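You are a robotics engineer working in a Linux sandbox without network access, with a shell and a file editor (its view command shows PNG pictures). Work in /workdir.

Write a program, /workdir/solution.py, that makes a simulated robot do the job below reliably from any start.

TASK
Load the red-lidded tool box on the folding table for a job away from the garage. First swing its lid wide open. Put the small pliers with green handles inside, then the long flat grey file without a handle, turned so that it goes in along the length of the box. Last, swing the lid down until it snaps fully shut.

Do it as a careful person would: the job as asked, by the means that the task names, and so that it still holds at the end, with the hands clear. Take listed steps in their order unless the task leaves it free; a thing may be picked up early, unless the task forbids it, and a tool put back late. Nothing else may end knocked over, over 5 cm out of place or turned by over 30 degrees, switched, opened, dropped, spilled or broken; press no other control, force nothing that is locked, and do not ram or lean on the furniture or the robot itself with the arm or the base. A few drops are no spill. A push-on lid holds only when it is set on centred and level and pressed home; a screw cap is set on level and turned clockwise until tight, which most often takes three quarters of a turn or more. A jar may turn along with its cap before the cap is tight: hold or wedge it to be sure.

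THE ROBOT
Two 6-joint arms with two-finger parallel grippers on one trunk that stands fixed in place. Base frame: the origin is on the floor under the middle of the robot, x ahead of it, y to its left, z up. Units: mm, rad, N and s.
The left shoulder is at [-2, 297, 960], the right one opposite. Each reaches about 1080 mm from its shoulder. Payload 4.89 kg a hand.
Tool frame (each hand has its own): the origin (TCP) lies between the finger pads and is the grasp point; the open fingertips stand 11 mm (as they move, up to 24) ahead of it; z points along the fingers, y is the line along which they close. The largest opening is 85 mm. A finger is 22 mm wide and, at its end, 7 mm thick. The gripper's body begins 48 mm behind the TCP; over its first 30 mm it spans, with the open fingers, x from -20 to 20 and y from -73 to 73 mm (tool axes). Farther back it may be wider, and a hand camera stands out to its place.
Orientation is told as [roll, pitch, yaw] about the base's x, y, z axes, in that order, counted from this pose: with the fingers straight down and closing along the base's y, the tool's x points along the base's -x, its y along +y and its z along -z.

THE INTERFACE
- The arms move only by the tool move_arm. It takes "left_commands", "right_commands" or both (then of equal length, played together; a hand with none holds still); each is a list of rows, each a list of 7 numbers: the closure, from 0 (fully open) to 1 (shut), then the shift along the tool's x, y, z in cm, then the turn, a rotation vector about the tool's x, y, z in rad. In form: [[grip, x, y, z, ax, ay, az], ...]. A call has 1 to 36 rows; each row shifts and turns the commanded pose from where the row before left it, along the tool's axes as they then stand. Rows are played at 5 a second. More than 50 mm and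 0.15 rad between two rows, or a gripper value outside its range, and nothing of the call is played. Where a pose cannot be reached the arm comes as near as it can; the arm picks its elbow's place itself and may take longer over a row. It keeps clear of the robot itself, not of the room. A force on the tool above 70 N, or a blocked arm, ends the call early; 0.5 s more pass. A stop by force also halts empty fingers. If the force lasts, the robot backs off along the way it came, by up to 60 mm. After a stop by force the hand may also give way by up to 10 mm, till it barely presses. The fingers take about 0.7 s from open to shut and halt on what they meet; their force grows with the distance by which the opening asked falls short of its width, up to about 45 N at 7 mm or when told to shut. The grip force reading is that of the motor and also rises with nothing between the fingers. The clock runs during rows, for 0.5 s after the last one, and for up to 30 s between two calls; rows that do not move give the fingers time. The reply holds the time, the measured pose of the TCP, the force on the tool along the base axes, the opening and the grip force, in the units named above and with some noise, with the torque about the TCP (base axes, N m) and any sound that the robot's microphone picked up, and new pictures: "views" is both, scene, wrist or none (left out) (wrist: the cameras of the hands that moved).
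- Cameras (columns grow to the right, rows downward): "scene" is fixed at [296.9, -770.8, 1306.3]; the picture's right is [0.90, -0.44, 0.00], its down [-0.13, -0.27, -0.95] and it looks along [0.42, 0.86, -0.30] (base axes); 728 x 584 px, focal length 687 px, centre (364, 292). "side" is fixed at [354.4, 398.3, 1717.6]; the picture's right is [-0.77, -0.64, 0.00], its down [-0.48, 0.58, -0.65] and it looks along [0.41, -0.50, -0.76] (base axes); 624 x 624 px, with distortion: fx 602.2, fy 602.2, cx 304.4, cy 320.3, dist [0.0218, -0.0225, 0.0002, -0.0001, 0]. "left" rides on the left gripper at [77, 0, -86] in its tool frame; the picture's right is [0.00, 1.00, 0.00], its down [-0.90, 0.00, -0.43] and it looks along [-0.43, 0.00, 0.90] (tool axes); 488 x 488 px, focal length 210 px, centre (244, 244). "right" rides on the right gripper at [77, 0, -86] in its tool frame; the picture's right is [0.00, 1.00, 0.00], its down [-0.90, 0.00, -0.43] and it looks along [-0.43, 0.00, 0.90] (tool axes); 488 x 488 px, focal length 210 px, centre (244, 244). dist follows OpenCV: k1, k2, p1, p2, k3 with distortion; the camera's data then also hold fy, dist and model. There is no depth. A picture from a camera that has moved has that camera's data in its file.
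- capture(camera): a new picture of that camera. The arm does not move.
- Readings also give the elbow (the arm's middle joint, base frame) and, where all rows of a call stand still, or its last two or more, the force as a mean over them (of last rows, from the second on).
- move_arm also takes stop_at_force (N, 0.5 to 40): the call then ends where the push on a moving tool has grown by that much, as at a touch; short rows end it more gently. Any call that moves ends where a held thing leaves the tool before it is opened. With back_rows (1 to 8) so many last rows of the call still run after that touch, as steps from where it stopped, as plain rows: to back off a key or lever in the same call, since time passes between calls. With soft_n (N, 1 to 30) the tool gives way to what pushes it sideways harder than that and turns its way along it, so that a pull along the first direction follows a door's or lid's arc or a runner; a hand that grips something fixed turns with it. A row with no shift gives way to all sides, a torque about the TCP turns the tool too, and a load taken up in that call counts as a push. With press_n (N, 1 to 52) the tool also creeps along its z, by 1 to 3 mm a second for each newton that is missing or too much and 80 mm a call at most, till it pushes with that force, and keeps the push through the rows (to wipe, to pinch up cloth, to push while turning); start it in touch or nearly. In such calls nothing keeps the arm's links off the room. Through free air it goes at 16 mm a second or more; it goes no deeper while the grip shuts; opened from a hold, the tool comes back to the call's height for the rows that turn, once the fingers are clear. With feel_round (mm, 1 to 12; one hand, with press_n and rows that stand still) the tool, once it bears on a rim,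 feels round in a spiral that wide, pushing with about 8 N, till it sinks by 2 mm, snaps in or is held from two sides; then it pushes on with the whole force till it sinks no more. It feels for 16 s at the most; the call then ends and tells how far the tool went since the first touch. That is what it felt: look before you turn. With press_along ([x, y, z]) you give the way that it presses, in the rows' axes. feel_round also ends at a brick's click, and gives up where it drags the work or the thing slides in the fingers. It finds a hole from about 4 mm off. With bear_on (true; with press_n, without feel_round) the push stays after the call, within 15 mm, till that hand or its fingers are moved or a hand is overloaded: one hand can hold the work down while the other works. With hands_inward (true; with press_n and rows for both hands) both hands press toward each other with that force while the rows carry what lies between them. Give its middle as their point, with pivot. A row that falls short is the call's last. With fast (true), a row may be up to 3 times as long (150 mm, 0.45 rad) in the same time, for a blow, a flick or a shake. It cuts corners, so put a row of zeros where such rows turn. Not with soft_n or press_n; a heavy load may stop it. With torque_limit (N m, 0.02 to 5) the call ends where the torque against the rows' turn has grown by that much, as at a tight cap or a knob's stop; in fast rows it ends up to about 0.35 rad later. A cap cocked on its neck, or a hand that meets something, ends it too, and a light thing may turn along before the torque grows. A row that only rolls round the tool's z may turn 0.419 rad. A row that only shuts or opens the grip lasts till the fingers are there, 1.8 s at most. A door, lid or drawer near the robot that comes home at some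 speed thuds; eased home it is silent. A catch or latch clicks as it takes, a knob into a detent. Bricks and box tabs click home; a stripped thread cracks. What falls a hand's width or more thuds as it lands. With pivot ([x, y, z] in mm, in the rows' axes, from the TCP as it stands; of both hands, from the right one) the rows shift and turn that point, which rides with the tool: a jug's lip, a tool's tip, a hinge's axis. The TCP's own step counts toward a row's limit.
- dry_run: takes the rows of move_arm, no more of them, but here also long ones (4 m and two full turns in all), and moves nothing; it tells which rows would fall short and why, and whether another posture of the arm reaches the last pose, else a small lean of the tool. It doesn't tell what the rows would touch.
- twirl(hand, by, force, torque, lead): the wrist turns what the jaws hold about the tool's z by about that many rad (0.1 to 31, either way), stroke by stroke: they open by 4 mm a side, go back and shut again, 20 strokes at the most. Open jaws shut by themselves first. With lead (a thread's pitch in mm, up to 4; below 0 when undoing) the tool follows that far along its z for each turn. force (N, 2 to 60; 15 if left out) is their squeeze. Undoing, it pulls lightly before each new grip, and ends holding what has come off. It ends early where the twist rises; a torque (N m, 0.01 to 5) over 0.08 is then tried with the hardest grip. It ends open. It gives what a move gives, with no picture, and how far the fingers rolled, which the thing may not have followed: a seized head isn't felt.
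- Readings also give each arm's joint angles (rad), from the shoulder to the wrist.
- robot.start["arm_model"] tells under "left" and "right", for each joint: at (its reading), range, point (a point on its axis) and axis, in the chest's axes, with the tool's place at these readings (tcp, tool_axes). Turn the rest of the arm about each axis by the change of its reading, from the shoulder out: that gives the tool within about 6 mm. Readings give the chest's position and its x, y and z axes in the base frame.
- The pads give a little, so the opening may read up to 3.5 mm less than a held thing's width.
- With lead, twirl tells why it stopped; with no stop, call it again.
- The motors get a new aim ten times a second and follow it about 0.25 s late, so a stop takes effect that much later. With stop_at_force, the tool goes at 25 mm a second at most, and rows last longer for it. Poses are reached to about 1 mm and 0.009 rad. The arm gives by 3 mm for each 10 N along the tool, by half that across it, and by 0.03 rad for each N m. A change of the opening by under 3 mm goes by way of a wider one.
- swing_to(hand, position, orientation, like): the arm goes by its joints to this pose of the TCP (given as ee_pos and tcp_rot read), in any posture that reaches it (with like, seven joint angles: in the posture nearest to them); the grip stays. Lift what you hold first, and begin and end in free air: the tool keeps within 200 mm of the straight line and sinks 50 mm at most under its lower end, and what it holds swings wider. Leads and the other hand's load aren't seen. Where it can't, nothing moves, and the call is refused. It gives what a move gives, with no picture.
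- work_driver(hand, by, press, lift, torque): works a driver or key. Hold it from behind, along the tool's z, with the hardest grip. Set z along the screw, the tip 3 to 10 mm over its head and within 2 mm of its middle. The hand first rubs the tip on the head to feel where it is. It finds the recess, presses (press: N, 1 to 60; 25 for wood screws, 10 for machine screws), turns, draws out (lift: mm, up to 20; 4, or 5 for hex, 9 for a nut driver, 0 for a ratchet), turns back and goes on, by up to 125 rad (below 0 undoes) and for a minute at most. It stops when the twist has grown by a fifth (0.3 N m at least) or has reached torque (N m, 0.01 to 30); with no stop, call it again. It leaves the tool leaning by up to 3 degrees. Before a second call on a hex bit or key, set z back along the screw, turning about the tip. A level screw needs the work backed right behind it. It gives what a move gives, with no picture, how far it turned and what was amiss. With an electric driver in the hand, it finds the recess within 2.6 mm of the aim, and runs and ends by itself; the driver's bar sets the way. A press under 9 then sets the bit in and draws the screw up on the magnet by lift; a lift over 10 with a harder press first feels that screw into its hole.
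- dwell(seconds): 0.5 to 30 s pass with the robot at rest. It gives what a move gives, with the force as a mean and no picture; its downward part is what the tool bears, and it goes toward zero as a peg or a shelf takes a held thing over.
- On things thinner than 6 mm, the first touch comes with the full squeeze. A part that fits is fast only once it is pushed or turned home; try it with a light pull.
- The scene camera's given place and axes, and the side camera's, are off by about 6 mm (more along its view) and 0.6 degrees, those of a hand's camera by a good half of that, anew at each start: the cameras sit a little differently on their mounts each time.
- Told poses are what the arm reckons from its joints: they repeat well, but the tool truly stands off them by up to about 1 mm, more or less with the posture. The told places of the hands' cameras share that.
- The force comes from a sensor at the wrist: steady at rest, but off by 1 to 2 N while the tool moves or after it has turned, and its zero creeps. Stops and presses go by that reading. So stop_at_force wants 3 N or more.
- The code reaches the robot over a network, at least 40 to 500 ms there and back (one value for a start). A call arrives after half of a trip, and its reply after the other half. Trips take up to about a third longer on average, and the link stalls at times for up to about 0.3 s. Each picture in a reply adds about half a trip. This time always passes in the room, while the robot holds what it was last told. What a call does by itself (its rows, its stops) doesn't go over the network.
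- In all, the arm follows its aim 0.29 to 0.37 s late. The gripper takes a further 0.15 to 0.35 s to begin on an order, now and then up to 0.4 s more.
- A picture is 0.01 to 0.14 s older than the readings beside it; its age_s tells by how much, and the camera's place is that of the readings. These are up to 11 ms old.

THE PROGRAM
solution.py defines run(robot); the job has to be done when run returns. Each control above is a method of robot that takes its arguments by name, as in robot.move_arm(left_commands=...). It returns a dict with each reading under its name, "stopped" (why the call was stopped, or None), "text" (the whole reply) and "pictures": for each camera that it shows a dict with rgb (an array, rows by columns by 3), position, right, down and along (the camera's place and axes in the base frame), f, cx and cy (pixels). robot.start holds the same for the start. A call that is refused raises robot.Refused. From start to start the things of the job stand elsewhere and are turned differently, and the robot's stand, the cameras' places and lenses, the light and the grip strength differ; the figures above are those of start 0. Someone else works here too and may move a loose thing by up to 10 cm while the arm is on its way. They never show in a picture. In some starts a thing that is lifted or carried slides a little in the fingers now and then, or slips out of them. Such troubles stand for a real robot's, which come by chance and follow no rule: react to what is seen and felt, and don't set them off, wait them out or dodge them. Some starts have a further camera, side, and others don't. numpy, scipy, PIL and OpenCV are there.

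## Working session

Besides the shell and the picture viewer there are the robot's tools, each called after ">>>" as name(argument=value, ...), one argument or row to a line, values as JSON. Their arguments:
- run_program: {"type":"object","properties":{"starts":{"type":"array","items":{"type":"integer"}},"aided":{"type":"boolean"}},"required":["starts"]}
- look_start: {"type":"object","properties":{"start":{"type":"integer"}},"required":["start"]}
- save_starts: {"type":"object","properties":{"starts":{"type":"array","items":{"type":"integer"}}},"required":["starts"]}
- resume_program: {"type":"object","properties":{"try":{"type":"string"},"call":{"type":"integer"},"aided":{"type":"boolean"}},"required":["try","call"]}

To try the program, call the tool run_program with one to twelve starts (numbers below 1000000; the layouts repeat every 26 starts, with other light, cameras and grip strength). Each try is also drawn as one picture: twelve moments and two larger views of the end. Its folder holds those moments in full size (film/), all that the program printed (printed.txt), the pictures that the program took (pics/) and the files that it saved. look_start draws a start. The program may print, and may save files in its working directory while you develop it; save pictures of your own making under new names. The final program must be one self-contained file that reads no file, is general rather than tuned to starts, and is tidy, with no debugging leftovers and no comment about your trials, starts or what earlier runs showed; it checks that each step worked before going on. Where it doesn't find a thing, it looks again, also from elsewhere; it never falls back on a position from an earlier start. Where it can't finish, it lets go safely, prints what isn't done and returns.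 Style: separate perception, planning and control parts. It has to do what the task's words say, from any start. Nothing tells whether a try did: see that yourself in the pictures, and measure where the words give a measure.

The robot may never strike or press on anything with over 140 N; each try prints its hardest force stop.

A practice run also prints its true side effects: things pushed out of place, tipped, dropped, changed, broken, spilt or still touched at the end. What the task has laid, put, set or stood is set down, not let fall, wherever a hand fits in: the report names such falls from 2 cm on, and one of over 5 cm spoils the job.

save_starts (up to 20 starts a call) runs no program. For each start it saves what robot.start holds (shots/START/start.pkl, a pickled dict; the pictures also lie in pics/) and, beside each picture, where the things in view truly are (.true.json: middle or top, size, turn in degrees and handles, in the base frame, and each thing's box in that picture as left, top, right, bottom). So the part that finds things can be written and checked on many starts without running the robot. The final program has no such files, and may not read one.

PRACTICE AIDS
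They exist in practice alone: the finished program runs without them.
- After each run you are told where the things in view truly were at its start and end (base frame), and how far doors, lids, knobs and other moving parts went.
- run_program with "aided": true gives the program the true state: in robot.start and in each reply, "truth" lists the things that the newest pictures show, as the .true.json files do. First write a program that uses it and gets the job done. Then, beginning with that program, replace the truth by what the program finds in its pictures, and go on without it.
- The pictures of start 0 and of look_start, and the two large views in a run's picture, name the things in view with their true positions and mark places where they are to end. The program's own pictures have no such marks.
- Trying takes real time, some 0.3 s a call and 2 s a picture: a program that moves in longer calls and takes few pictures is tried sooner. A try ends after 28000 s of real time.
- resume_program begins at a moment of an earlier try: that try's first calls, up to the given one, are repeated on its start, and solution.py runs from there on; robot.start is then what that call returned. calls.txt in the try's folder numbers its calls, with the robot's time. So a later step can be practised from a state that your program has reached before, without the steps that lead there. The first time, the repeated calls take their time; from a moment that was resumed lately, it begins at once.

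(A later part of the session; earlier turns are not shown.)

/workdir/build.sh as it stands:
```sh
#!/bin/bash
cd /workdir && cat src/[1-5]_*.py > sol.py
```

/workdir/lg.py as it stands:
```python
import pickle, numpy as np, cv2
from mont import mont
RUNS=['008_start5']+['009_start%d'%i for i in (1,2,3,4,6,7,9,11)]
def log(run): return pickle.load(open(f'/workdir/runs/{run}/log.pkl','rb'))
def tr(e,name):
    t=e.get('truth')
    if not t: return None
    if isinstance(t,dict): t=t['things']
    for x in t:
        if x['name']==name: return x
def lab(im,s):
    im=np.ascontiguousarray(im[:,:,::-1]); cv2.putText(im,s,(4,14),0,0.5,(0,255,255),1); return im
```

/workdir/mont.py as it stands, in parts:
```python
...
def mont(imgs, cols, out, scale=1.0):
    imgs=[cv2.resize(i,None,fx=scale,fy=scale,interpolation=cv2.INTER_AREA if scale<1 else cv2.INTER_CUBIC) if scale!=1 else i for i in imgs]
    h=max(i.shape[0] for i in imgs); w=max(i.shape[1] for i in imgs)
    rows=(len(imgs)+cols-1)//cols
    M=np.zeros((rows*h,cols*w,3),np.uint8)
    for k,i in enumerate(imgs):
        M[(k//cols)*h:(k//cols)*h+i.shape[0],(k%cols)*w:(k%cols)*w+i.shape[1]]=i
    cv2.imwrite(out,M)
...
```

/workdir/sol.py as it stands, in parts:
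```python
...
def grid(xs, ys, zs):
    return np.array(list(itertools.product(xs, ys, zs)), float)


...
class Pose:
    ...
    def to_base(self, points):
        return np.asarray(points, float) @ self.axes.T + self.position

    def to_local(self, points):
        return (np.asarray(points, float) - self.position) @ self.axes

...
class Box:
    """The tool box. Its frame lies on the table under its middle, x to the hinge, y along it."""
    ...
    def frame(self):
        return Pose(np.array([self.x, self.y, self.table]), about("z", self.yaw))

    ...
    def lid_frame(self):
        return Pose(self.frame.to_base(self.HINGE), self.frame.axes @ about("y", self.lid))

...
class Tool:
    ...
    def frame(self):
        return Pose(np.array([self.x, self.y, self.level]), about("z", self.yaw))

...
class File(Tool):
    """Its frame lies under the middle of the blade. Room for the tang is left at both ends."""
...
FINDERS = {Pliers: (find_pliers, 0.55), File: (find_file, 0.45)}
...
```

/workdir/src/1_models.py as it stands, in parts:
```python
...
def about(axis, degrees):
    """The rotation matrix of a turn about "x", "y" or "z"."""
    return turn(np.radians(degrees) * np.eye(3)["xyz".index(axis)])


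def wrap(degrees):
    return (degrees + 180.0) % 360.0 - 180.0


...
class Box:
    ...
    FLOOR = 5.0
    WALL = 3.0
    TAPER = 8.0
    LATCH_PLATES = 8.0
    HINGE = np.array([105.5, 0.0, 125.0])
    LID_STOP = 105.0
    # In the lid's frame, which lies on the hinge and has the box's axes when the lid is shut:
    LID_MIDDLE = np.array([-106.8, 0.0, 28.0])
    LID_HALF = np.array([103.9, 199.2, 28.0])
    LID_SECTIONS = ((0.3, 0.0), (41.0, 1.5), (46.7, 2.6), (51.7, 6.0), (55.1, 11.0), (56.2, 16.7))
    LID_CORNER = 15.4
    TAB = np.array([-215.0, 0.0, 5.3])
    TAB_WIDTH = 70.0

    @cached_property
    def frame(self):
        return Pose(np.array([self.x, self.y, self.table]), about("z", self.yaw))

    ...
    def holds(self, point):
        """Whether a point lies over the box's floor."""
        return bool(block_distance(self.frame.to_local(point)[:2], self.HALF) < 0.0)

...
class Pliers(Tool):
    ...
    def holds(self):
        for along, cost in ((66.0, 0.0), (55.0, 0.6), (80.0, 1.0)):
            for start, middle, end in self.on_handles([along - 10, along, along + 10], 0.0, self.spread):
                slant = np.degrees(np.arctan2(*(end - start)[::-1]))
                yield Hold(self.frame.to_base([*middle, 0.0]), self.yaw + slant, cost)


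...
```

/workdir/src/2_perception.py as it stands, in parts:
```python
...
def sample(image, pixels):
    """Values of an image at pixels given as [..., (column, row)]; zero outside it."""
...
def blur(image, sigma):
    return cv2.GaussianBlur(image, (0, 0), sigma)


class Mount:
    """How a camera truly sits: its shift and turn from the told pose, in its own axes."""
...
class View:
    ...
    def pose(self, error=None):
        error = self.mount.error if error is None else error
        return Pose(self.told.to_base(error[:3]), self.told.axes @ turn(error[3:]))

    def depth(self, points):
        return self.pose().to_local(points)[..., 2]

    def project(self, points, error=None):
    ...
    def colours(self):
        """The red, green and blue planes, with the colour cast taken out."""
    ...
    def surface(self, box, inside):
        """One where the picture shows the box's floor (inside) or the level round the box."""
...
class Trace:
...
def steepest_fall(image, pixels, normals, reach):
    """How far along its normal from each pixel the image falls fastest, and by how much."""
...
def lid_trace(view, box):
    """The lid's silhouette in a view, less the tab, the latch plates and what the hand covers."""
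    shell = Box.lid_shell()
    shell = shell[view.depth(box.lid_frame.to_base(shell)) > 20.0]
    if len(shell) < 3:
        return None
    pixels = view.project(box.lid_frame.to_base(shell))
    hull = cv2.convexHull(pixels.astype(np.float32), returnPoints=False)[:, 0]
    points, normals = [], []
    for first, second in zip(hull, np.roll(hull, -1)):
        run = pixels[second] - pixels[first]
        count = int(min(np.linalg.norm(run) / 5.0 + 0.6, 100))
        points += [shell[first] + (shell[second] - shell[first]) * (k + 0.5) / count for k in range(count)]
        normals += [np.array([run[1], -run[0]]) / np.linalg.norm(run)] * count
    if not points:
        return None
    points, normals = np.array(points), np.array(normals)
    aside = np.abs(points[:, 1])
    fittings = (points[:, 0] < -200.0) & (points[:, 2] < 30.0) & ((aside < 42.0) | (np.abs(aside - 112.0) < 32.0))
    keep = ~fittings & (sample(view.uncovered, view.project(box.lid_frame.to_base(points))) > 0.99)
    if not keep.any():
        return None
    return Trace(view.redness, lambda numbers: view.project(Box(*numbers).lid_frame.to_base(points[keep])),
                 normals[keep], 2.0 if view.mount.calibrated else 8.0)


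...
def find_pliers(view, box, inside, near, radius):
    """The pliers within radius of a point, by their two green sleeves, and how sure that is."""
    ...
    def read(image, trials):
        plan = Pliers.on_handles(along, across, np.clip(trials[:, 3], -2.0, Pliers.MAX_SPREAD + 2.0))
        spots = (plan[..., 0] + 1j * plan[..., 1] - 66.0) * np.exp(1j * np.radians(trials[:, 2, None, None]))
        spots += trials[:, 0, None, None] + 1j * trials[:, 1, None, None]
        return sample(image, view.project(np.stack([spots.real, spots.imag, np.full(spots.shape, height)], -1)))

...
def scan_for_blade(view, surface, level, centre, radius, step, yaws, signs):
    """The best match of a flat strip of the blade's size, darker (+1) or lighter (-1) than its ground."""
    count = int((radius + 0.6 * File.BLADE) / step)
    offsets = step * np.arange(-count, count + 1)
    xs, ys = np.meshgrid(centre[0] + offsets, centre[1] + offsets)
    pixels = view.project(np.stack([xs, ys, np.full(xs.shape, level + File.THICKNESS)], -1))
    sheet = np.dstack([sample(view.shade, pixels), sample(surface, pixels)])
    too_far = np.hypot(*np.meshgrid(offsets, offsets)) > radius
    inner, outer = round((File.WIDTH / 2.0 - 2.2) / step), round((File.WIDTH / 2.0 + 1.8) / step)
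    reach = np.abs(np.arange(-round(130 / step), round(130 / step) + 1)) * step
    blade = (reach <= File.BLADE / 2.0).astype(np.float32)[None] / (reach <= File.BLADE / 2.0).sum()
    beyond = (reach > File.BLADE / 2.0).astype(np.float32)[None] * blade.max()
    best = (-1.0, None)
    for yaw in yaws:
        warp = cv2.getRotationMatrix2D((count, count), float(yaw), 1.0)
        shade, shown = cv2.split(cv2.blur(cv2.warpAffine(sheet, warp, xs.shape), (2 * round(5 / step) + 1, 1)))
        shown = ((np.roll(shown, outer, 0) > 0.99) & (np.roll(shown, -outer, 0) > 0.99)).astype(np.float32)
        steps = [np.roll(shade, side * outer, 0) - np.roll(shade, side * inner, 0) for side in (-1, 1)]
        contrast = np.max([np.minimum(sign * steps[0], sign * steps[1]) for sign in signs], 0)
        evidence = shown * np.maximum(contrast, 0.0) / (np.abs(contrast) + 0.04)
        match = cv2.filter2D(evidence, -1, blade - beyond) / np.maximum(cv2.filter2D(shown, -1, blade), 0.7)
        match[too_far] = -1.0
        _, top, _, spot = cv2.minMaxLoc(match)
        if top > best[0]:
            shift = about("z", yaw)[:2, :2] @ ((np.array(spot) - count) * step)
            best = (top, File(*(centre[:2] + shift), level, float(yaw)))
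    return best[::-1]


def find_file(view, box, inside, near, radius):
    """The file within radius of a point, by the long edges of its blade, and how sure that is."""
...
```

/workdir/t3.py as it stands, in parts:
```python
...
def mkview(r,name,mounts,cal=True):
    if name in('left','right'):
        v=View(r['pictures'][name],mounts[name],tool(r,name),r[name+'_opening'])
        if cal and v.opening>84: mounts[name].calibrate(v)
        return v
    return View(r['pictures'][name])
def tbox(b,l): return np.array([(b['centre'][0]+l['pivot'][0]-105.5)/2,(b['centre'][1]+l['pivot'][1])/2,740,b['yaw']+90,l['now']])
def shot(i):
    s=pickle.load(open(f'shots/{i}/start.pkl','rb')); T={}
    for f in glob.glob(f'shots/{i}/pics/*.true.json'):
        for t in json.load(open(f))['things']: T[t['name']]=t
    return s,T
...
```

View /workdir/v/a.png

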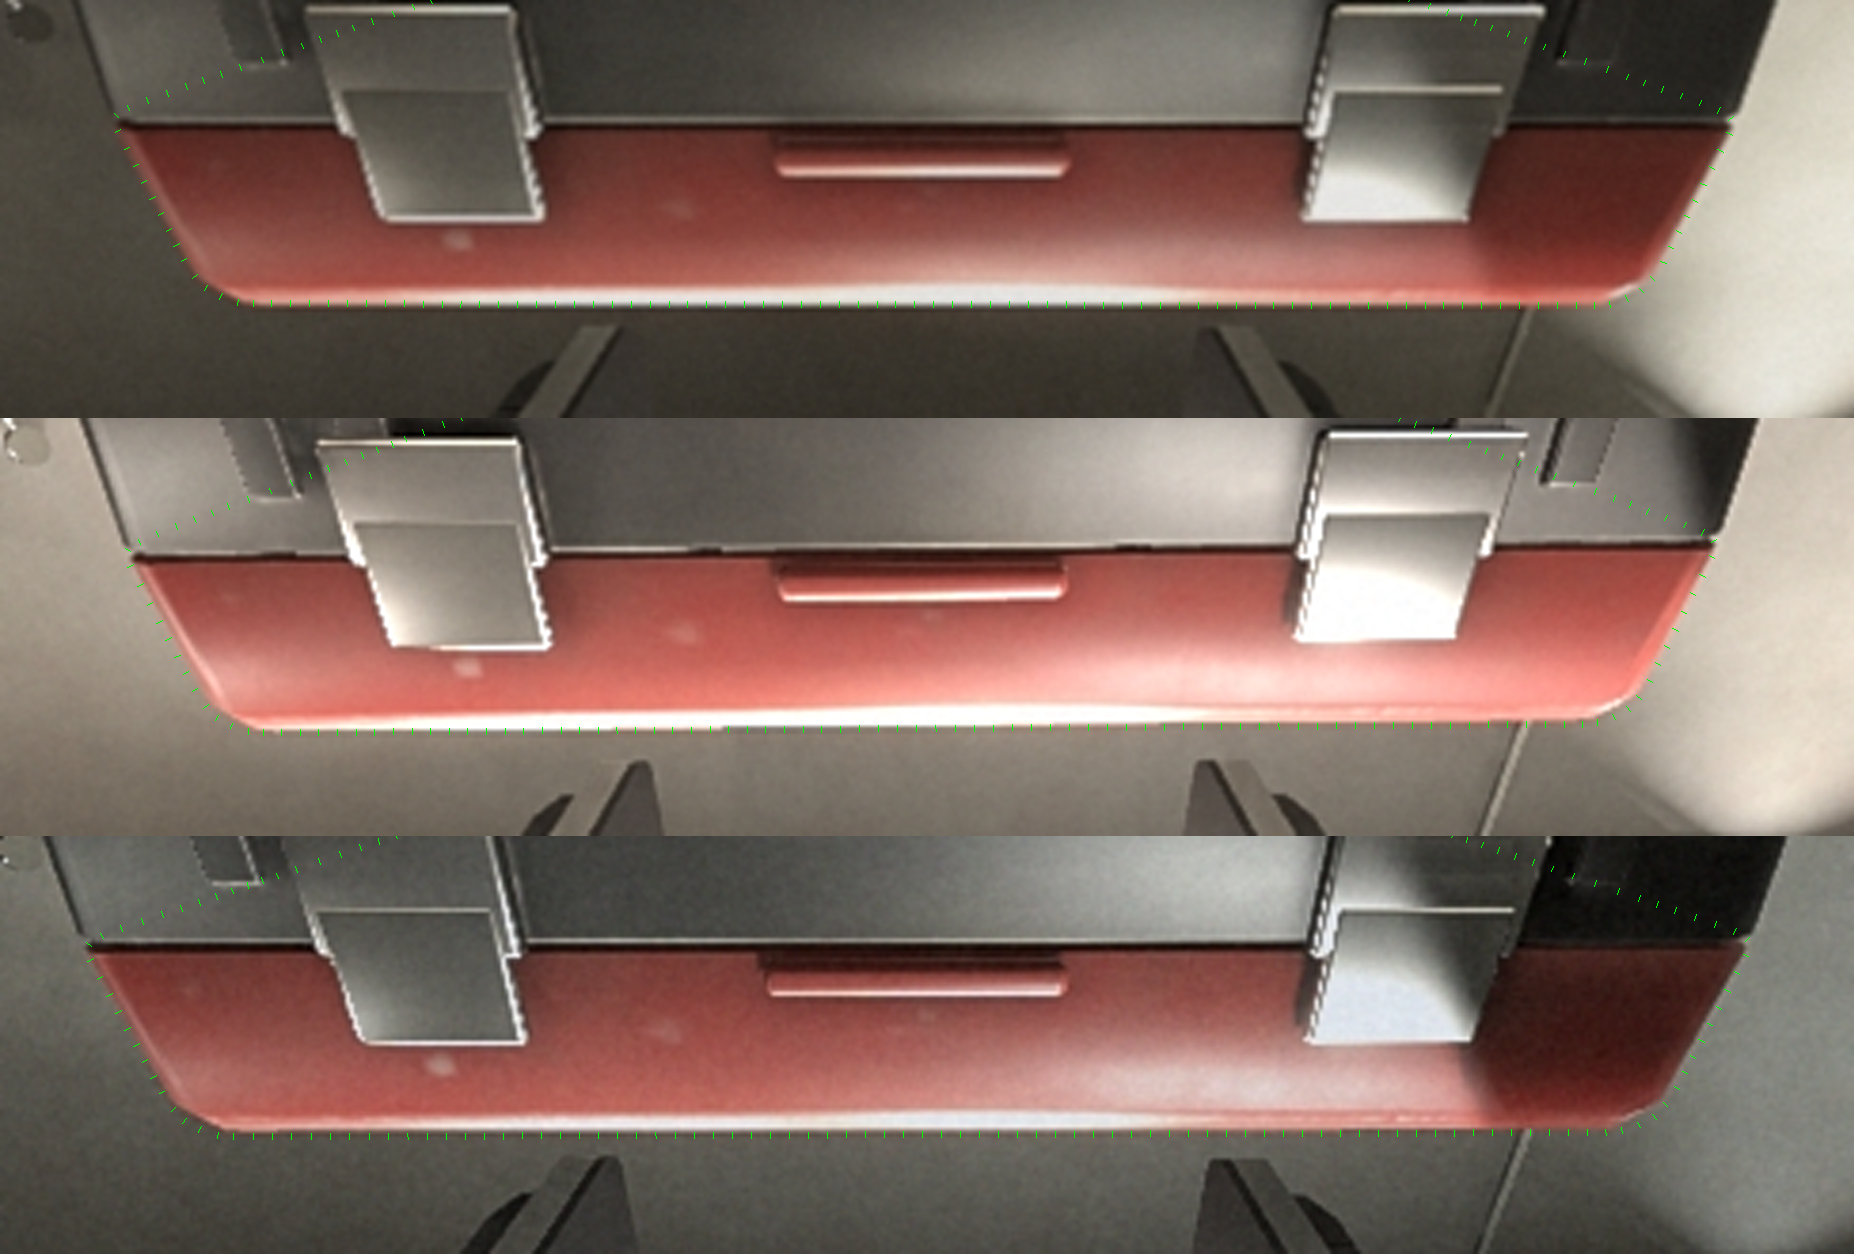

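```bash
cd /workdir && python3 - <<'E'
s=open('src/2_perception.py').read()
s=s.replace('''    shell = shell[view.depth(box.lid_frame.to_base(shell)) > 20.0]
''','''    from_below = box.frame.to_local(view.pose().position)[2] < box.RIM
    if from_below:  # the body hides all of a shut lid but its front
        shell = shell[shell[:, 0] < Box.LID_MIDDLE[0] - Box.LID_HALF[0] + Box.LID_CORNER]
    shell = shell[view.depth(box.lid_frame.to_base(shell)) > 20.0]
''')
s=s.replace('''    keep = ~fittings & (sample(view.uncovered, view.project(box.lid_frame.to_base(points))) > 0.99)
''','''    glare = from_below & (points[:, 2] > 35.0)
    keep = ~fittings & ~glare & (sample(view.uncovered, view.project(box.lid_frame.to_base(points))) > 0.99)
''')
s=s.replace('''less the tab, the latch plates and what the hand covers."""''','''less its fittings, its glaring top and what the hand covers."""''')
open('src/2_perception.py','w').write(s)
E
./build.sh; cat > c8.py <<'E'
from t3 import *
np.set_printoptions(suppress=True,linewidth=200)
D=[]
for ri,run in enumerate(RUNS):
    M={'left':Mount(),'right':Mount()}; L=log(run)
    for e in L:
        if e['tag'] in('calR','pre','away','open'):
            v=mkview(e,'right',M); l=tr(e,'tool box lid'); b=tr(e,'tool box') or bb; bb=b
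            D.append(dict(v=v,tb=tbox(b,l),ri=ri,k=2*ri+int(l['now']>50),tag=e['tag']))
n=len(RUNS)
# deformation of the shell: dx,dy,dz, half x, half y, draft x, draft y, height
def deform(P,q):
    u=(P[:,0]+106.8)/104; w=P[:,1]/199; h=P[:,2]/56
    return P+np.stack([q[0]+u*(q[3]-q[5]*h),q[1]+w*(q[4]-q[6]*h),q[2]+q[7]*h],1)
for d in D:
    t=lid_trace(d['v'],Box(*d['tb'])); cells={k:c.cell_contents for k,c in zip(t.locate.__code__.co_freevars,t.locate.__closure__)}
    d['P']=cells['points'][cells['keep']]; d['n']=t.normals
sp=np.r_[np.full(8,3.),np.full(3*n,.0035),np.tile([.4,.4,.15],2*n)]; x=np.zeros(len(sp))
def px(d,x):
    w=x[8+3*d['ri']:][:3]; q=x[8+3*n+3*d['k']:][:3]; e=d['v'].mount.error+np.r_[-np.cross(w,[0,22,120.]),w]
    return d['v'].project(Box(*(d['tb']+[q[0],q[1],0,q[2],0])).lid_frame.to_base(deform(d['P'],x[:8])),e)
for reach in (4,2):
    for d in D:
        p=px(d,x); o,s=steepest_fall(d['v'].redness,p,d['n'],reach); d['t']=(p*d['n']).sum(1)+o; d['k2']=s>12
    raw=lambda x:[((px(d,x)*d['n']).sum(1)-d['t'])[d['k2']] for d in D]
    def res(x):
        r=np.concatenate(raw(x)); sc=reach/4
        return np.r_[np.sign(r)*sc*np.sqrt(np.log1p((r/sc)**2))/1.5,x/sp]
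    x=least_squares(res,x,x_scale=sp,max_nfev=8).x
    print(np.round(x[:8],2),np.median(abs(np.concatenate(raw(x)))))
print(np.round(x[8:8+3*n].reshape(-1,3).T*1e3,1)); print(np.round(x[8+3*n:].reshape(-1,3),1).T)
for tag in ('calR','pre','away','open'): print(tag,np.median(abs(np.concatenate([r for d,r in zip(D,raw(x)) if d['tag']==tag]))))
E
python3 c8.py
```

```text
[-0.06  0.33  2.44  0.8   1.63  1.25  2.86 -1.92] 0.42832444607918774
[ 0.1   0.27  1.68  0.47  1.39  0.9   2.46 -1.06] 0.41652561955623923
[[ 6.7  3.7 -1.5  1.3 -1.   4.2  3.   9.7  1.9]
 [-1.6 -1.4 -0.5  1.2 -2.   2.6  3.5 -0.8 -2. ]
 [-1.2 -1.  -0.9 -0.7 -3.  -1.2 -1.   0.6  2.4]]
[[-0.3 -0.   0.2  0.   0.3 -0.7  0.1  0.1  0.6 -0.7  0.5 -0.2  0.8 -0.8  0.4 -0.5  0.2  0.1]
 [-0.2 -0.1  0.7  0.4 -0.1 -0.   0.1  0.2 -0.1 -0.  -0.1 -0.1 -0.2 -0.2 -0.1 -0.2  0.1 -0. ]
 [ 0.  -0.1  0.1  0.2  0.  -0.1  0.1  0.1  0.1 -0.3  0.  -0.2  0.  -0.3  0.  -0.2  0.   0. ]]
calR 0.3203045350505249
pre 2.0420965581500923
away 0.4574681423068352
open 0.3777863787190796
```

```bash
cd /workdir && python3 - <<'E'
s=open('src/2_perception.py').read()
old=s[s.index("    from_below = box.frame"):s.index("    shell = shell[view.depth(")]
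new='''    eye = box.lid_frame.to_local(view.pose().position)
    from_below = view.pose().position[2] < box.table + box.RIM
    if from_below:  # The body hides all of a shut lid that lies under the line of sight to its seam.
        front = Box.LID_MIDDLE[0] - Box.LID_HALF[0]
        shell = shell[shell[:, 0] < front + Box.LID_CORNER]
        shell[:, 2] = np.maximum(shell[:, 2], shell[0, 2] + (shell[:, 0] - front) * eye[2] / (eye[0] - front))
'''
s=s.replace(old,new)
open('src/2_perception.py','w').write(s)
E
./build.sh; python3 c8.py
```

```text
[ 0.04  0.29 -0.57 -0.19  0.01 -0.4   0.23  0.61] 0.3445606391962883
[-0.01  0.23 -0.63 -0.55 -0.35 -0.92 -0.12  0.86] 0.33444807053332326
[[ 6.7  3.9 -2.1  1.1 -0.4  4.   3.2 10.2  3. ]
 [-1.8 -1.3 -0.9  1.2 -1.9  2.3  2.8 -0.7 -1.9]
 [-0.9 -0.4 -0.4 -0.2 -2.8 -0.9  0.3  0.4  2.4]]
[[-0.2  0.5  0.2  0.6  0.4 -0.2  0.2  0.7  0.4 -0.1  0.5  0.3  0.8 -0.2  0.3  0.1  0.   0.7]
 [-0.3 -0.2  0.6  0.4 -0.  -0.  -0.   0.2 -0.   0.  -0.1 -0.2 -0.2 -0.3  0.  -0.2  0.1 -0. ]
 [ 0.  -0.1  0.1  0.2  0.  -0.1  0.   0.1  0.1 -0.3 -0.  -0.2  0.  -0.3 -0.  -0.2  0.   0. ]]
calR 0.2773743571753471
pre 0.5461094083562585
away 0.4589957023914817
open 0.28051733936150924
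```

```bash
cd /workdir && python3 - <<'E'
s=open('src/1_models.py').read()
s=s.replace("np.array([103.9, 199.2, 28.0])","np.array([103.5, 198.9, 28.0])").replace("((0.3, 0.0), (41.0, 1.5), (46.7, 2.6), (51.7, 6.0), (55.1, 11.0), (56.2, 16.7))","((-0.3, 0.0), (41.0, 1.0), (46.8, 2.1), (51.9, 5.5), (55.3, 10.5), (56.4, 16.2))")
open('src/1_models.py','w').write(s)
E
./build.sh; python3 t4.py; cat > t6.py <<'E'
from t3 import *
import sys
np.set_printoptions(suppress=True,linewidth=200)
for run in RUNS:
    i=int(run.split('start')[1]); s,T=shot(i); M={'left':Mount(),'right':Mount()}; L=log(run); tb=tbox(T['tool box'],T['tool box lid'])
    V=[(e,side,mkview(e,side,M)) for e in L for side in e['pictures']]
    print(run); lid=0
    for e,side,v in V:
        if e['tag']=='102': lid=105
        if e['tag'] in('pre','pinch','102','away','touch','lift','carry','lower','drag'): continue
        box=Box(*tb[:4],lid); line=f"  {e['tag']:6s}{side:6s}"
        for name,kind in (('small pliers',Pliers),('flat file',File)):
            t=tr(e,name); T[name]=t or T[name]; t=T[name]; c=np.array(t['centre']); inside=box.holds(c); t0=time.time()
            tool_,q=FINDERS[kind][0](v,box,inside,np.array([box.x-100,box.y+100,740]) if not inside else box.frame.position,450 if not inside else 100)
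            if tool_ is None: line+=' '*46; continue
            d=(np.array([tool_.x,tool_.y,0])-c)@about('z',t['yaw']); dy=wrap(tool_.yaw-t['yaw'])
            if kind is File: d[0]+=25; dy=wrap(2*dy)/2
            else: d[:2]-=[-40,-4.5]
            line+=f" {name[-6:]}{'*' if inside else ' '} {q:5.2f} {d[0]:7.1f}{d[1]:7.1f}{dy:7.1f} {getattr(tool_,'spread',0):4.1f} {time.time()-t0:3.1f}s|"
        print(line)
    if len(sys.argv)>1 and run==RUNS[int(sys.argv[1])]: break
E
python3 t6.py 2
```

```text
008_start5 True True [ 1.8  1.7 -3.8] [ 2.6  0.6 -0.2  0.1] [ 1.6  0.7  0.8 -0. ] 0.79 [-0.8  0.1  0.3 -0. ] 1.0
      open [ 2.5 -0.8  0.3  0.2 -0.5] 0.99 [ 2.2 -0.5  0.5  0.2 -0. ] 0.99 [2.2 0.  0.5] [ 2.1 -0.2  0.9] 0.99
009_start1 True True [-0.1  1.8  5.1] [ 1.5  2.6 -0.3 -0.1] [ 0.8  2.5  0.3 -0. ] 0.87 [-0.8  1.6 -0.3  0.3] 1.0
      open [ 2.   3.6 -0.3 -0.1 -0.4] 0.92 [ 1.3  3.1 -0.1 -0.  -0. ] 0.93 [ 1.3  2.9 -0.1] [1.3 3.3 0.3] 0.9
009_start2 True True [ 2.3  2.9 -2. ] [ 0.7  0.6 -1.5 -0. ] [ 0.8  0.  -0.6  0.1] 0.9 [-0.6  0.5 -0.9 -0.4] 1.0
      open [-0.8  2.1 -0.9 -0.4 -0.1] 0.9 [-1.   1.7 -0.6 -0.3 -0. ] 0.89 [-1.1  0.8 -0.6] [-0.8  0.9  0.3] 0.87
009_start3 False True [1.3 2.9 2.1] [-3.8 -4.4  5.1 -0.4] [ 1.1 -0.2 -0.2  0. ] 0.78 [ 0.  -0.6 -0.1 -0.1] 1.0
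      open [ 1.2  2.6 -0.1 -0.3 -0.2] 0.88 [ 1.   2.1  0.  -0.2 -0. ] 0.89 [1.  1.4 0. ] [1.  1.6 0.1] 0.83
009_start4 False True [ 2.  -1.2 -2.5] [ -0.2 -19.4   7.4  -0.3] [ 0.6  1.1 -0.1 -0.1] 0.87 [-0.5  0.7 -0.6  0.1] 1.0
      open [-0.   2.3 -0.6 -0.5 -0.3] 0.93 [-0.4  2.8 -0.3 -0.5 -0. ] 0.9 [-0.4  1.2 -0.3] [-0.4  1.1  0.2] 0.93
009_start6 True True [ 0.5  0.2 -3.4] [ 2.  -1.1 -0.8 -0. ] [ 1.5 -0.7  0.3 -0.2] 0.79 [-0.2 -0.7 -0.7 -0.2] 0.94
      open [ 2.   3.  -0.7 -0.8 -0.6] 0.91 [ 1.1  4.6 -0.4 -1.  -0. ] 0.89 [ 1.1  1.7 -0.4] [1.1 1.6 0.3] 0.86
009_start7 True True [-3.4 -2.2 -3.2] [ 2.4 -0.6 -1.   0.1] [ 1.8 -1.   0.1 -0. ] 0.84 [-0.3 -0.9 -0.3 -0.3] 1.0
      open [ 0.8 -0.5 -0.3 -0.3 -0.2] 0.92 [ 0.6 -0.6 -0.1 -0.3 -0. ] 0.92 [ 0.6 -1.4 -0.1] [ 0.6 -1.4  0. ] 0.9
009_start9 True True [-2.  -2.6  4.9] [3.8 0.8 1.2 0.2] [2.7 0.5 1.3 0.2] 0.76 [ 0.1  0.1  0.8 -0.2] 1.0
      open [ 2.5  0.9  0.8 -0.3 -0.6] 0.89 [ 1.7  1.   1.  -0.3 -0. ] 0.88 [1.7 0.2 1. ] [1.6 0.3 1.2] 0.82
009_start11 True True [ 0.2 -1.  -7. ] [ 2.5  1.4 -0.8  0. ] [1.4 0.8 0.1 0.1] 0.9 [-0.4  0.8 -0.5 -0.2] 1.0
      open [ 1.5 -0.4 -0.5  0.2 -0.3] 0.96 [ 1.3 -0.2 -0.2  0.2 -0. ] 0.96 [ 1.3  0.3 -0.2] [1.1 0.1 0.4] 0.96
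Still running in the background as job /tmp/bash_jobs.1000/cebd9b2050f0 (pid 2367).
```

```bash
cat /tmp/bash_jobs.1000/cebd9b2050f0/stdout | tail -n +19; top -bn1 | head -12
```

```text
top - 05:53:07 up  1:20,  0 users,  load average: 1.03, 0.98, 0.69
Tasks: 82 total, 2 running, 80 sleep, 0 d-sleep, 0 stopped, 0 zombie
%Cpu(s): 51.2 us,  2.4 sy,  0.0 ni, 46.3 id,  0.0 wa,  0.0 hi,  0.0 si,  0.0 st 
MiB Mem :   3984.8 total,   3282.0 free,    600.6 used,    321.0 buff/cache     
MiB Swap:      0.0 total,      0.0 free,      0.0 used.   3384.2 avail Mem 

  PID USER      PR  NI    VIRT    RES    SHR S  %CPU  %MEM     TIME+ COMMAND
 2377 agent     20   0  780608 316900  59420 R 103.0   7.8   9:43.74 python3.13
 2398 agent     20   0    8484   5592   3340 R   4.9   0.1   0:00.01 top
    1 root      10 -10   62132  11384   9364 S   0.0   0.3   0:13.83 process_a+
    2 root      20   0       0      0      0 S   0.0   0.0   0:00.01 kthreadd
    3 root      20   0       0      0      0 S   0.0   0.0   0:00.00 pool_work+
```

```bash
kill -- -$(cat /tmp/bash_jobs.1000/cebd9b2050f0/pid); cd /workdir && cat > t7.py <<'E'
from t3 import *
import cProfile,pstats
run='009_start1'; s,T=shot(1); M={'left':Mount(),'right':Mount()}; L=log(run); tb=tbox(T['tool box'],T['tool box lid'])
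v=mkview(L[0],'right',M); box=Box(*tb); near=np.array([box.x-100,box.y+100,740])
cProfile.run("print(find_pliers(v,box,False,near,450)); print(find_file(v,box,False,near,450))",'/tmp/p'); pstats.Stats('/tmp/p').sort_stats('tottime').print_stats(10)
E
timeout 200 python3 t7.py
```

```text
(Pliers(x=np.float64(689.0469356120966), y=np.float64(133.7416161554041), level=np.float64(740.0), yaw=np.float64(112.57892808606454), spread=0.3364622414108459), 0.8631519763139152)
(File(x=np.float64(592.75), y=np.float64(74.5), level=np.float64(740.0), yaw=90.0), 0.800171971321106)
Wed Dec 23 05:53:30 2026    /tmp/p

         20078 function calls (20075 primitive calls) in 14.460 seconds

   Ordered by: internal time
   List reduced from 228 to 10 due to restriction <10>

   ncalls  tottime  percall  cumtime  percall filename:lineno(function)
      262   12.682    0.048   12.682    0.048 {filter2D}
        2    0.429    0.214   14.164    7.082 /workdir/sol.py:613(scan_for_blade)
      131    0.426    0.003    0.426    0.003 {warpAffine}
      131    0.182    0.001    0.182    0.001 {blur}
      132    0.127    0.001    0.127    0.001 {split}
       65    0.089    0.001    0.137    0.002 /workdir/sol.py:330(project)
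      346    0.074    0.000    0.074    0.000 {method 'reduce' of 'numpy.ufunc' objects}
       69    0.041    0.001    0.041    0.001 /workdir/sol.py:60(to_local)
       57    0.023    0.000    0.173    0.003 /workdir/sol.py:582(read)
```

```bash
cd /workdir && python3 - <<'E'
s=open('src/2_perception.py').read()
old=s[s.index("    reach = np.abs(np.arange(-round(130"):s.index("    best = (-1.0, None)")]
s=s.replace(old,'''
    def lengthwise(image, length):
        """The mean along the rows over that length."""
        return cv2.blur(image, (2 * round(length / 2.0 / step) + 1, 1), borderType=cv2.BORDER_CONSTANT)

''')
s=s.replace("cv2.split(cv2.blur(cv2.warpAffine(sheet, warp, xs.shape), (2 * round(5 / step) + 1, 1)))","cv2.split(lengthwise(cv2.warpAffine(sheet, warp, xs.shape), 10.0))")
s=s.replace('''        match = cv2.filter2D(evidence, -1, blade - beyond) / np.maximum(cv2.filter2D(shown, -1, blade), 0.7)
''','''        on_blade = lengthwise(evidence, File.BLADE)
        past_ends = 1.3 * lengthwise(evidence, 1.3 * File.BLADE) - on_blade
        match = (on_blade - past_ends) / np.maximum(lengthwise(shown, File.BLADE), 0.7)
''')
open('src/2_perception.py','w').write(s)
E
./build.sh; timeout 500 python3 -u t6.py 2
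```

```text
008_start5
  calR  right  pliers   0.90     3.3   -2.0    0.1  0.3 0.2s| t file   0.79    22.3  -87.9    8.4  0.0 2.0s|
  calR  right  pliers   0.87     5.4   -0.1   -0.6  0.3 0.2s| t file   0.66  -282.2   94.3  -30.0  0.0 1.8s|
  calR  right  pliers   0.24    37.0  -91.0  104.8  2.5 0.1s| t file   0.51   -81.6    1.4    0.3  0.0 1.9s|
  calR  right  pliers   0.54    -2.4    4.0   -6.6  0.0 0.1s| t file   0.88  -336.2  132.0  -30.9  0.0 1.8s|
  open  right  pliers   0.93     2.6   -1.4   -0.0  0.4 0.2s| t file   0.78  -320.6  121.9  -29.7  0.0 1.8s|
  calL  left   pliers   0.76     1.1   -1.5    0.9  0.3 0.2s| t file   0.82  -333.0  133.6  -31.5  0.0 1.8s|
  calL  left   pliers   0.99     0.5   -0.3    0.5  0.1 0.2s| t file   0.84   -19.9    0.4    0.0  0.0 1.7s|
  calL  left   pliers   0.96     2.3    0.5   -0.5  0.3 0.2s| t file   0.75  -343.1  134.9  -30.6  0.0 1.7s|
  calL  left   pliers   0.87     0.9   -1.3    0.2  0.5 0.2s| t file   0.79   -17.6   -0.5   -0.6  0.0 1.7s|
  over  left   pliers   1.00    -0.7   -1.9    1.7  0.0 0.2s| t file   0.52  -224.2  169.4  -22.5  0.0 1.7s|
  over2 left   pliers   0.93     2.5   -2.2    1.9  0.0 0.2s| t file   0.47  -208.4  -10.3   25.5  0.0 1.7s|
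  up    left   pliers*  0.99     0.0    0.9   -1.2  1.9 0.2s| t file   0.39    46.9 -156.8  -60.0  0.0 1.8s|
  file  right  pliers*  0.59     1.3   -2.7   -0.5  0.0 0.2s| t file   0.87  -333.4  129.7  -30.6  0.0 1.8s|
  over  right                                                t file   0.89  -349.6  142.0  -30.0  0.0 1.8s|
  over2 right                                                t file   0.73    -4.1   -1.6   -0.6  0.0 1.7s|
  up    right                                                t file   0.85  -318.5  190.0  -35.6  0.0 1.8s|
  over  right  pliers*  0.69     2.4    1.7   -2.2  2.5 0.2s| t file   0.82    -3.6   -1.3   -0.2  0.0 1.9s|
  over2 scene                                                t file   0.74    -6.7  -15.8   -1.1  0.0 1.9s|
  over2 right                                                t file   0.85     5.4   -0.4   -0.5  0.0 1.8s|
  up    right  pliers*  0.55   141.3   -4.0  177.2  0.0 0.2s| t file*  0.61    73.0   -0.9   -0.5  0.0 0.5s|
  check right  pliers*  0.72     2.9    0.1   -1.2  0.7 0.2s| t file*  0.58  -124.1  -20.6   -0.5  0.0 0.5s|
009_start1
  calR  right  pliers   0.86     2.6   -1.6   -0.4  0.1 0.3s| t file   0.81    -4.0    0.8    0.0  0.0 1.7s|
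  calR  right  pliers   0.81     3.0   -1.6   -0.3  0.3 0.2s| t file   0.92  -204.5  174.6  -35.7  0.0 1.7s|
  calR  right                                                t file   0.75    23.0    0.2    1.5  0.0 1.8s|
  calR  right  pliers   0.53   132.7  -16.4  171.7  0.0 0.3s| t file   0.83  -230.7  197.3  -36.9  0.0 1.8s|
  open  right  pliers   0.91     4.6   -1.4    0.5  0.2 0.2s| t file   0.76  -214.4  183.1  -36.0  0.0 1.9s|
  empty right  pliers   0.87     5.2   -0.8   -0.5  0.0 0.2s| t file   0.87  -250.8  205.2  -34.8  0.0 1.9s|
  calL  left   pliers   0.97    -1.1   -2.2    0.5  0.0 0.2s| t file   0.84    -2.5    1.8   -0.9  0.0 1.9s|
  calL  left   pliers   1.00    -0.6    0.5    0.1  0.0 0.2s| t file   0.88    -6.0    0.3   -0.6  0.0 2.0s|
  calL  left   pliers   0.99     0.6   -2.3    0.3  0.2 0.2s| t file   0.85    -4.0    3.3   -0.9  0.0 1.9s|
  calL  left   pliers   0.87    -0.3   -2.2    0.3  0.2 0.2s| t file   0.91    -5.5    1.8   -0.3  0.0 2.1s|
  over  left   pliers   1.00     1.2   -0.2    0.3  0.2 0.3s| t file   0.54  -125.8  226.0  -32.1  0.0 2.3s|
  over2 left   pliers   0.94     2.8   -1.5    1.4  0.0 0.3s| t file   0.32  -210.8  113.1  -44.7  0.0 2.3s|
  up    left   pliers*  0.98     0.3    1.9   -1.2  2.0 0.2s| t file   0.40    37.5  -51.2    0.0  0.0 2.0s|
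  file  right  pliers*  0.57     2.9   -3.9   -1.2  0.9 0.1s| t file   0.79    -3.0   -0.2   -0.3  0.0 2.3s|
  over  right  pliers*  0.63     1.8   -1.2   -1.1  2.6 0.2s| t file   0.78    -4.0    0.2   -0.6  0.0 2.0s|
  over2 right                                                t file   0.80     4.5   -0.2   -0.3  0.0 2.1s|
  up    right  pliers*  0.92     6.0    3.2   -8.6 13.1 0.1s| t file*  0.71    -1.5   24.3    0.3  0.0 0.6s|
  check right  pliers*  0.75     3.0    0.3   -1.8  1.9 0.1s| t file*  0.84    -2.0    1.8    0.3  0.0 0.6s|
009_start2
  calR  right  pliers   0.88     1.9    1.0   -0.3  0.2 0.2s| t file   0.79    -4.9   -1.4   -0.4  0.0 1.8s|
  calR  right  pliers   0.86     1.1    0.9   -0.1  0.3 0.2s| t file   0.87    -1.4   -1.0   -0.7  0.0 1.8s|
  calR  right                                                t file   0.51    60.1   -0.5   -0.7  0.0 1.8s|
  calR  right  pliers   0.54   135.6  -11.9  171.5  0.6 0.1s| t file   0.83  -200.4  207.3  -35.2  0.0 1.9s|
  open  right  pliers   0.93     1.2    1.5    0.2  0.3 0.2s| t file   0.75  -187.7  196.3  -34.3  0.0 1.9s|
  empty right  pliers   0.95     3.8    1.1   -0.0  0.1 0.2s| t file   0.88    -2.4   -1.0   -1.0  0.0 2.2s|
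  calL  left   pliers   0.89     1.2   -0.3    0.7  0.3 0.2s| t file   0.72  -194.3  204.7  -34.9  0.0 1.8s|
  calL  left   pliers   0.99     1.1   -1.8    0.5  0.0 0.2s| t file   0.92    -7.9    1.6   -0.4  0.0 1.9s|
  calL  left   pliers   0.98     2.6    0.5    0.3  0.0 0.2s| t file   0.83    -0.4   -1.0   -0.1  0.0 2.0s|
  calL  left   pliers   0.87     2.6   -0.7    0.6  0.1 0.2s| t file   0.89    -6.9    0.1   -0.7  0.0 1.8s|
  over  left   pliers   1.00     1.7   -2.6    1.6  0.0 0.2s| t file   0.82    -7.9    0.6   -1.3  0.0 1.9s|
  over2 left   pliers   0.94     3.8   -4.0    2.6  0.0 0.2s| t file   0.48   -84.6    0.9    2.0  0.0 1.9s|
  up    left   pliers*  0.99     1.7   -0.2   -0.3  1.5 0.1s| t file   0.37   220.7  -16.1    1.4  0.0 1.9s|
  file  right  pliers*  0.66    -0.3   -0.3   -1.3  1.5 0.2s| t file   0.72    -4.9   -1.9   -1.0  0.0 2.0s|
  over  right  pliers*  0.64     3.3   26.3    2.5  3.8 0.1s| t file   0.66   -45.4   -0.2   -1.3  0.0 2.0s|
  over2 right                                                t file   0.56    53.4   -1.1    1.0  0.0 2.0s|
  up    right  pliers*  0.93    -0.9    0.7   -0.8  1.6 0.2s| t file   0.40    94.7 -169.9   -8.3  0.0 1.8s|
  check right  pliers*  0.82     3.2    1.2   -0.4  1.2 0.1s| t file   0.79    -4.1   -0.6    0.7  0.0 1.9s|
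```

```bash
cd /workdir && cat > t8.py <<'E'
from t3 import *
ims=[]
for run,picks in [('008_start5',[('calR',0),('calR',1),('file',0),('check',0)]),('009_start1',[('calR',0),('empty',0),('calL',0),('check',0)]),('009_start4',[('calR',0),('calL',2),('file',0),('check',0)])]:
    i=int(run.split('start')[1]); s,T=shot(i); M={'left':Mount(),'right':Mount()}; L=log(run); tb=tbox(T['tool box'],T['tool box lid'])
    V=[(e['tag'],mkview(e,side,M)) for e in L for side in e['pictures']]
    for tag,k in picks:
        v=[x for t,x in V if t==tag][k]; box=Box(*tb[:4],0 if tag=='calR' else 105)
        ys,xs=np.meshgrid(np.arange(-200,520,1.5),np.arange(-260,220,1.5)); P=box.frame.to_base(np.stack([xs,ys,np.full(xs.shape,4.)],-1)); px=v.project(P)
        im=np.dstack([sample(c,px) for c in v.colours[::-1]]); m=sample(v.surface(box,tag=='check'),px)
        im[...,0]+=60*(1-m); ims.append(np.clip(im,0,255).astype(np.uint8))
mont(ims,4,'v/a.png')
E
python3 t8.py
```

```text
(no output)
```

View /workdir/v/a.png

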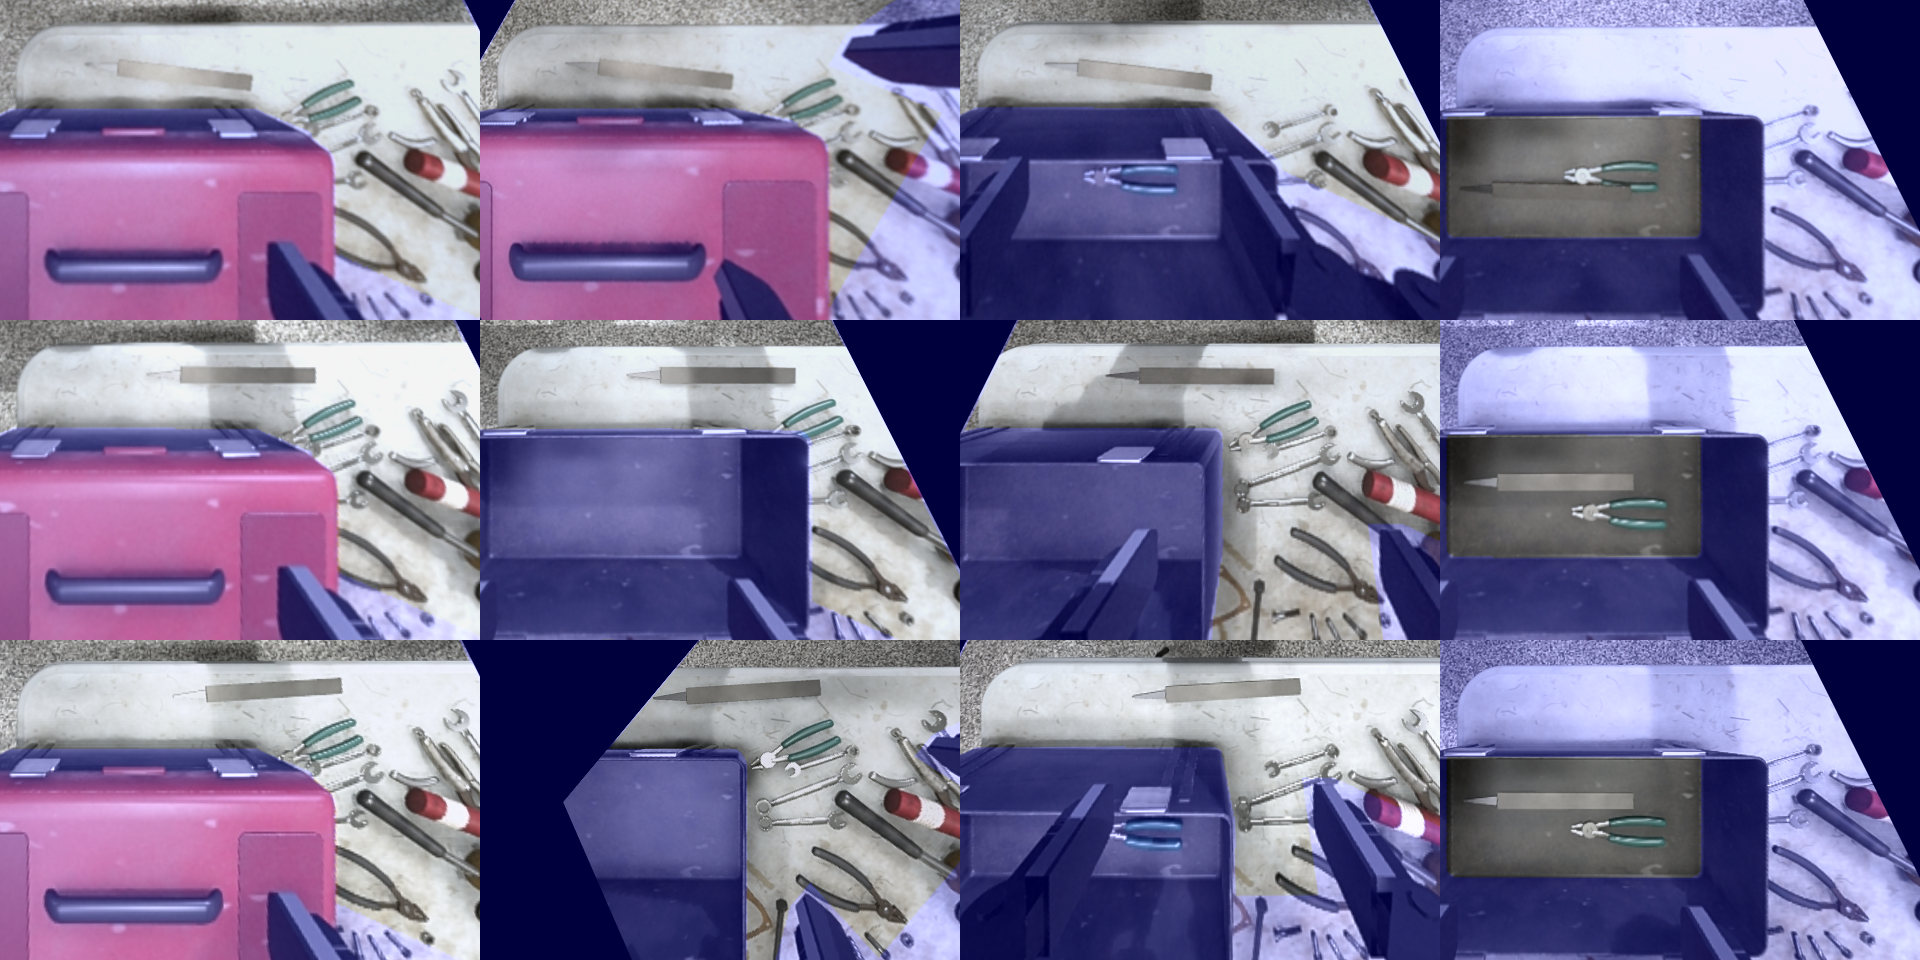

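```bash
cd /workdir && cat > t9.py <<'E'
from t3 import *
np.set_printoptions(suppress=True,linewidth=220)
def prof(v,box,c,yaw,half,z,inside=False):
    f=Pose(np.array([c[0],c[1],z]),about('z',yaw)); s=np.arange(-half,half,4.); u=np.array([-20,-15,-9,-6,-3,0,3,6,9,15,20.])
    P=f.to_base(grid(u,s,[0])).reshape(len(u),len(s),3); px=v.project(P); ok=(sample(v.surface(box,inside),px)>.99).all(0)
    if ok.sum()<15: return None
    r,g,b=v.colours; sh=sample(v.shade,px)[:,ok]; wm=sample(np.log(r+12)-np.log(b+12),px)[:,ok]
    out=np.minimum(sh[1],sh[-2]); ins=sh[3:8]
    return np.round([np.median(out-ins.mean(0)),np.median(ins.max(0)-ins.min(0)),np.median(wm[3:8].mean(0)),np.median(wm[[1,-2]].mean(0))],2)
for run in RUNS:
    i=int(run.split('start')[1]); s,T=shot(i); M={'left':Mount(),'right':Mount()}; L=log(run); tb=tbox(T['tool box'],T['tool box lid'])
    V=[(e,mkview(e,side,M)) for e in L for side in e['pictures']]; F=[];H=[];I=[]
    for e,v in V:
        if e['tag'] not in('calR','calL','empty','file','over','over2','check'): continue
        box=Box(*tb[:4],0 if e['tag']=='calR' else 105); t=tr(e,'flat file')
        if t:
            c=np.array(t['centre'])-25*about('z',t['yaw'])[:,0]; ins=box.holds(c); p=prof(v,box,c,t['yaw'],90,749 if ins else 744,ins)
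            if p is not None: (I if ins else F).append(p)
        p=prof(v,box,box.frame.to_base([10,392,0]),55,50,752)
        if p is not None: H.append(p)
    print(run)
    for n,X in (('file',F),('mallet',H),('in',I)):
        if X: print('  ',n,len(X),np.min(X,0),np.median(X,0).round(2),np.max(X,0))
E
python3 t9.py
```

```text
008_start5
   file 13 [-0.27  0.02 -0.04 -0.03] [-0.03  0.04  0.   -0.01] [-0.01  0.18  0.02  0.02]
   mallet 12 [-0.12  0.05  0.    0.01] [-0.02  0.06  0.02  0.02] [0.02 0.3  0.07 0.05]
   in 1 [-0.01  0.03  0.01  0.01] [-0.01  0.03  0.01  0.01] [-0.01  0.03  0.01  0.01]
009_start1
   file 12 [-0.07  0.04 -0.03 -0.03] [-0.03  0.06 -0.02 -0.02] [-0.01  0.27  0.03  0.03]
   mallet 10 [-0.04  0.05  0.    0.01] [-0.02  0.08  0.01  0.02] [0.   0.15 0.06 0.06]
   in 1 [-0.02  0.03  0.02  0.01] [-0.02  0.03  0.02  0.01] [-0.02  0.03  0.02  0.01]
009_start2
   file 13 [-0.12  0.02 -0.03 -0.03] [-0.02  0.06  0.    0.  ] [-0.01  0.33  0.03  0.02]
   mallet 10 [-0.04  0.04 -0.   -0.  ] [-0.01  0.07  0.    0.  ] [0.09 0.11 0.03 0.03]
009_start3
   file 8 [-0.05  0.05 -0.02 -0.03] [-0.02  0.08  0.   -0.01] [-0.02  0.15  0.02  0.01]
   mallet 10 [-0.03  0.05  0.    0.01] [-0.01  0.08  0.02  0.02] [0.04 0.11 0.06 0.06]
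   in 1 [-0.01  0.04  0.03  0.03] [-0.01  0.04  0.03  0.03] [-0.01  0.04  0.03  0.03]
009_start4
   file 11 [-0.06  0.04 -0.03 -0.03] [-0.04  0.05 -0.03 -0.02] [-0.03  0.18  0.02  0.02]
   mallet 10 [-0.05  0.07  0.01  0.  ] [-0.01  0.08  0.02  0.02] [0.03 0.17 0.05 0.05]
   in 1 [-0.02  0.04  0.01  0.01] [-0.02  0.04  0.01  0.01] [-0.02  0.04  0.01  0.01]
009_start6
   file 10 [-0.05  0.03 -0.03 -0.03] [-0.03  0.05 -0.02 -0.02] [-0.02  0.11 -0.   -0.  ]
   mallet 12 [-0.06  0.05  0.   -0.  ] [-0.01  0.07  0.01  0.01] [0.03 0.13 0.05 0.05]
   in 1 [-0.02  0.04  0.01  0.  ] [-0.02  0.04  0.01  0.  ] [-0.02  0.04  0.01  0.  ]
009_start7
   file 12 [-0.1   0.03 -0.04 -0.04] [-0.05  0.1  -0.02 -0.02] [-0.03  0.2  -0.   -0.  ]
   mallet 12 [-0.06  0.06  0.01  0.  ] [-0.01  0.08  0.02  0.02] [0.01 0.12 0.05 0.06]
009_start9
   file 11 [-0.06  0.04 -0.03 -0.03] [-0.03  0.05 -0.02 -0.03] [-0.01  0.12  0.03  0.02]
   mallet 10 [-0.03  0.05  0.    0.  ] [-0.02  0.08  0.02  0.02] [0.02 0.12 0.06 0.05]
   in 1 [-0.02  0.03  0.   -0.  ] [-0.02  0.03  0.    0.  ] [-0.02  0.03  0.   -0.  ]
009_start11
   file 11 [-0.06  0.01 -0.02 -0.02] [-0.02  0.02  0.    0.  ] [-0.    0.04  0.01 -0.  ]
   mallet 10 [-0.05  0.06  0.    0.  ] [-0.02  0.08  0.01  0.01] [0.03 0.15 0.04 0.05]
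```

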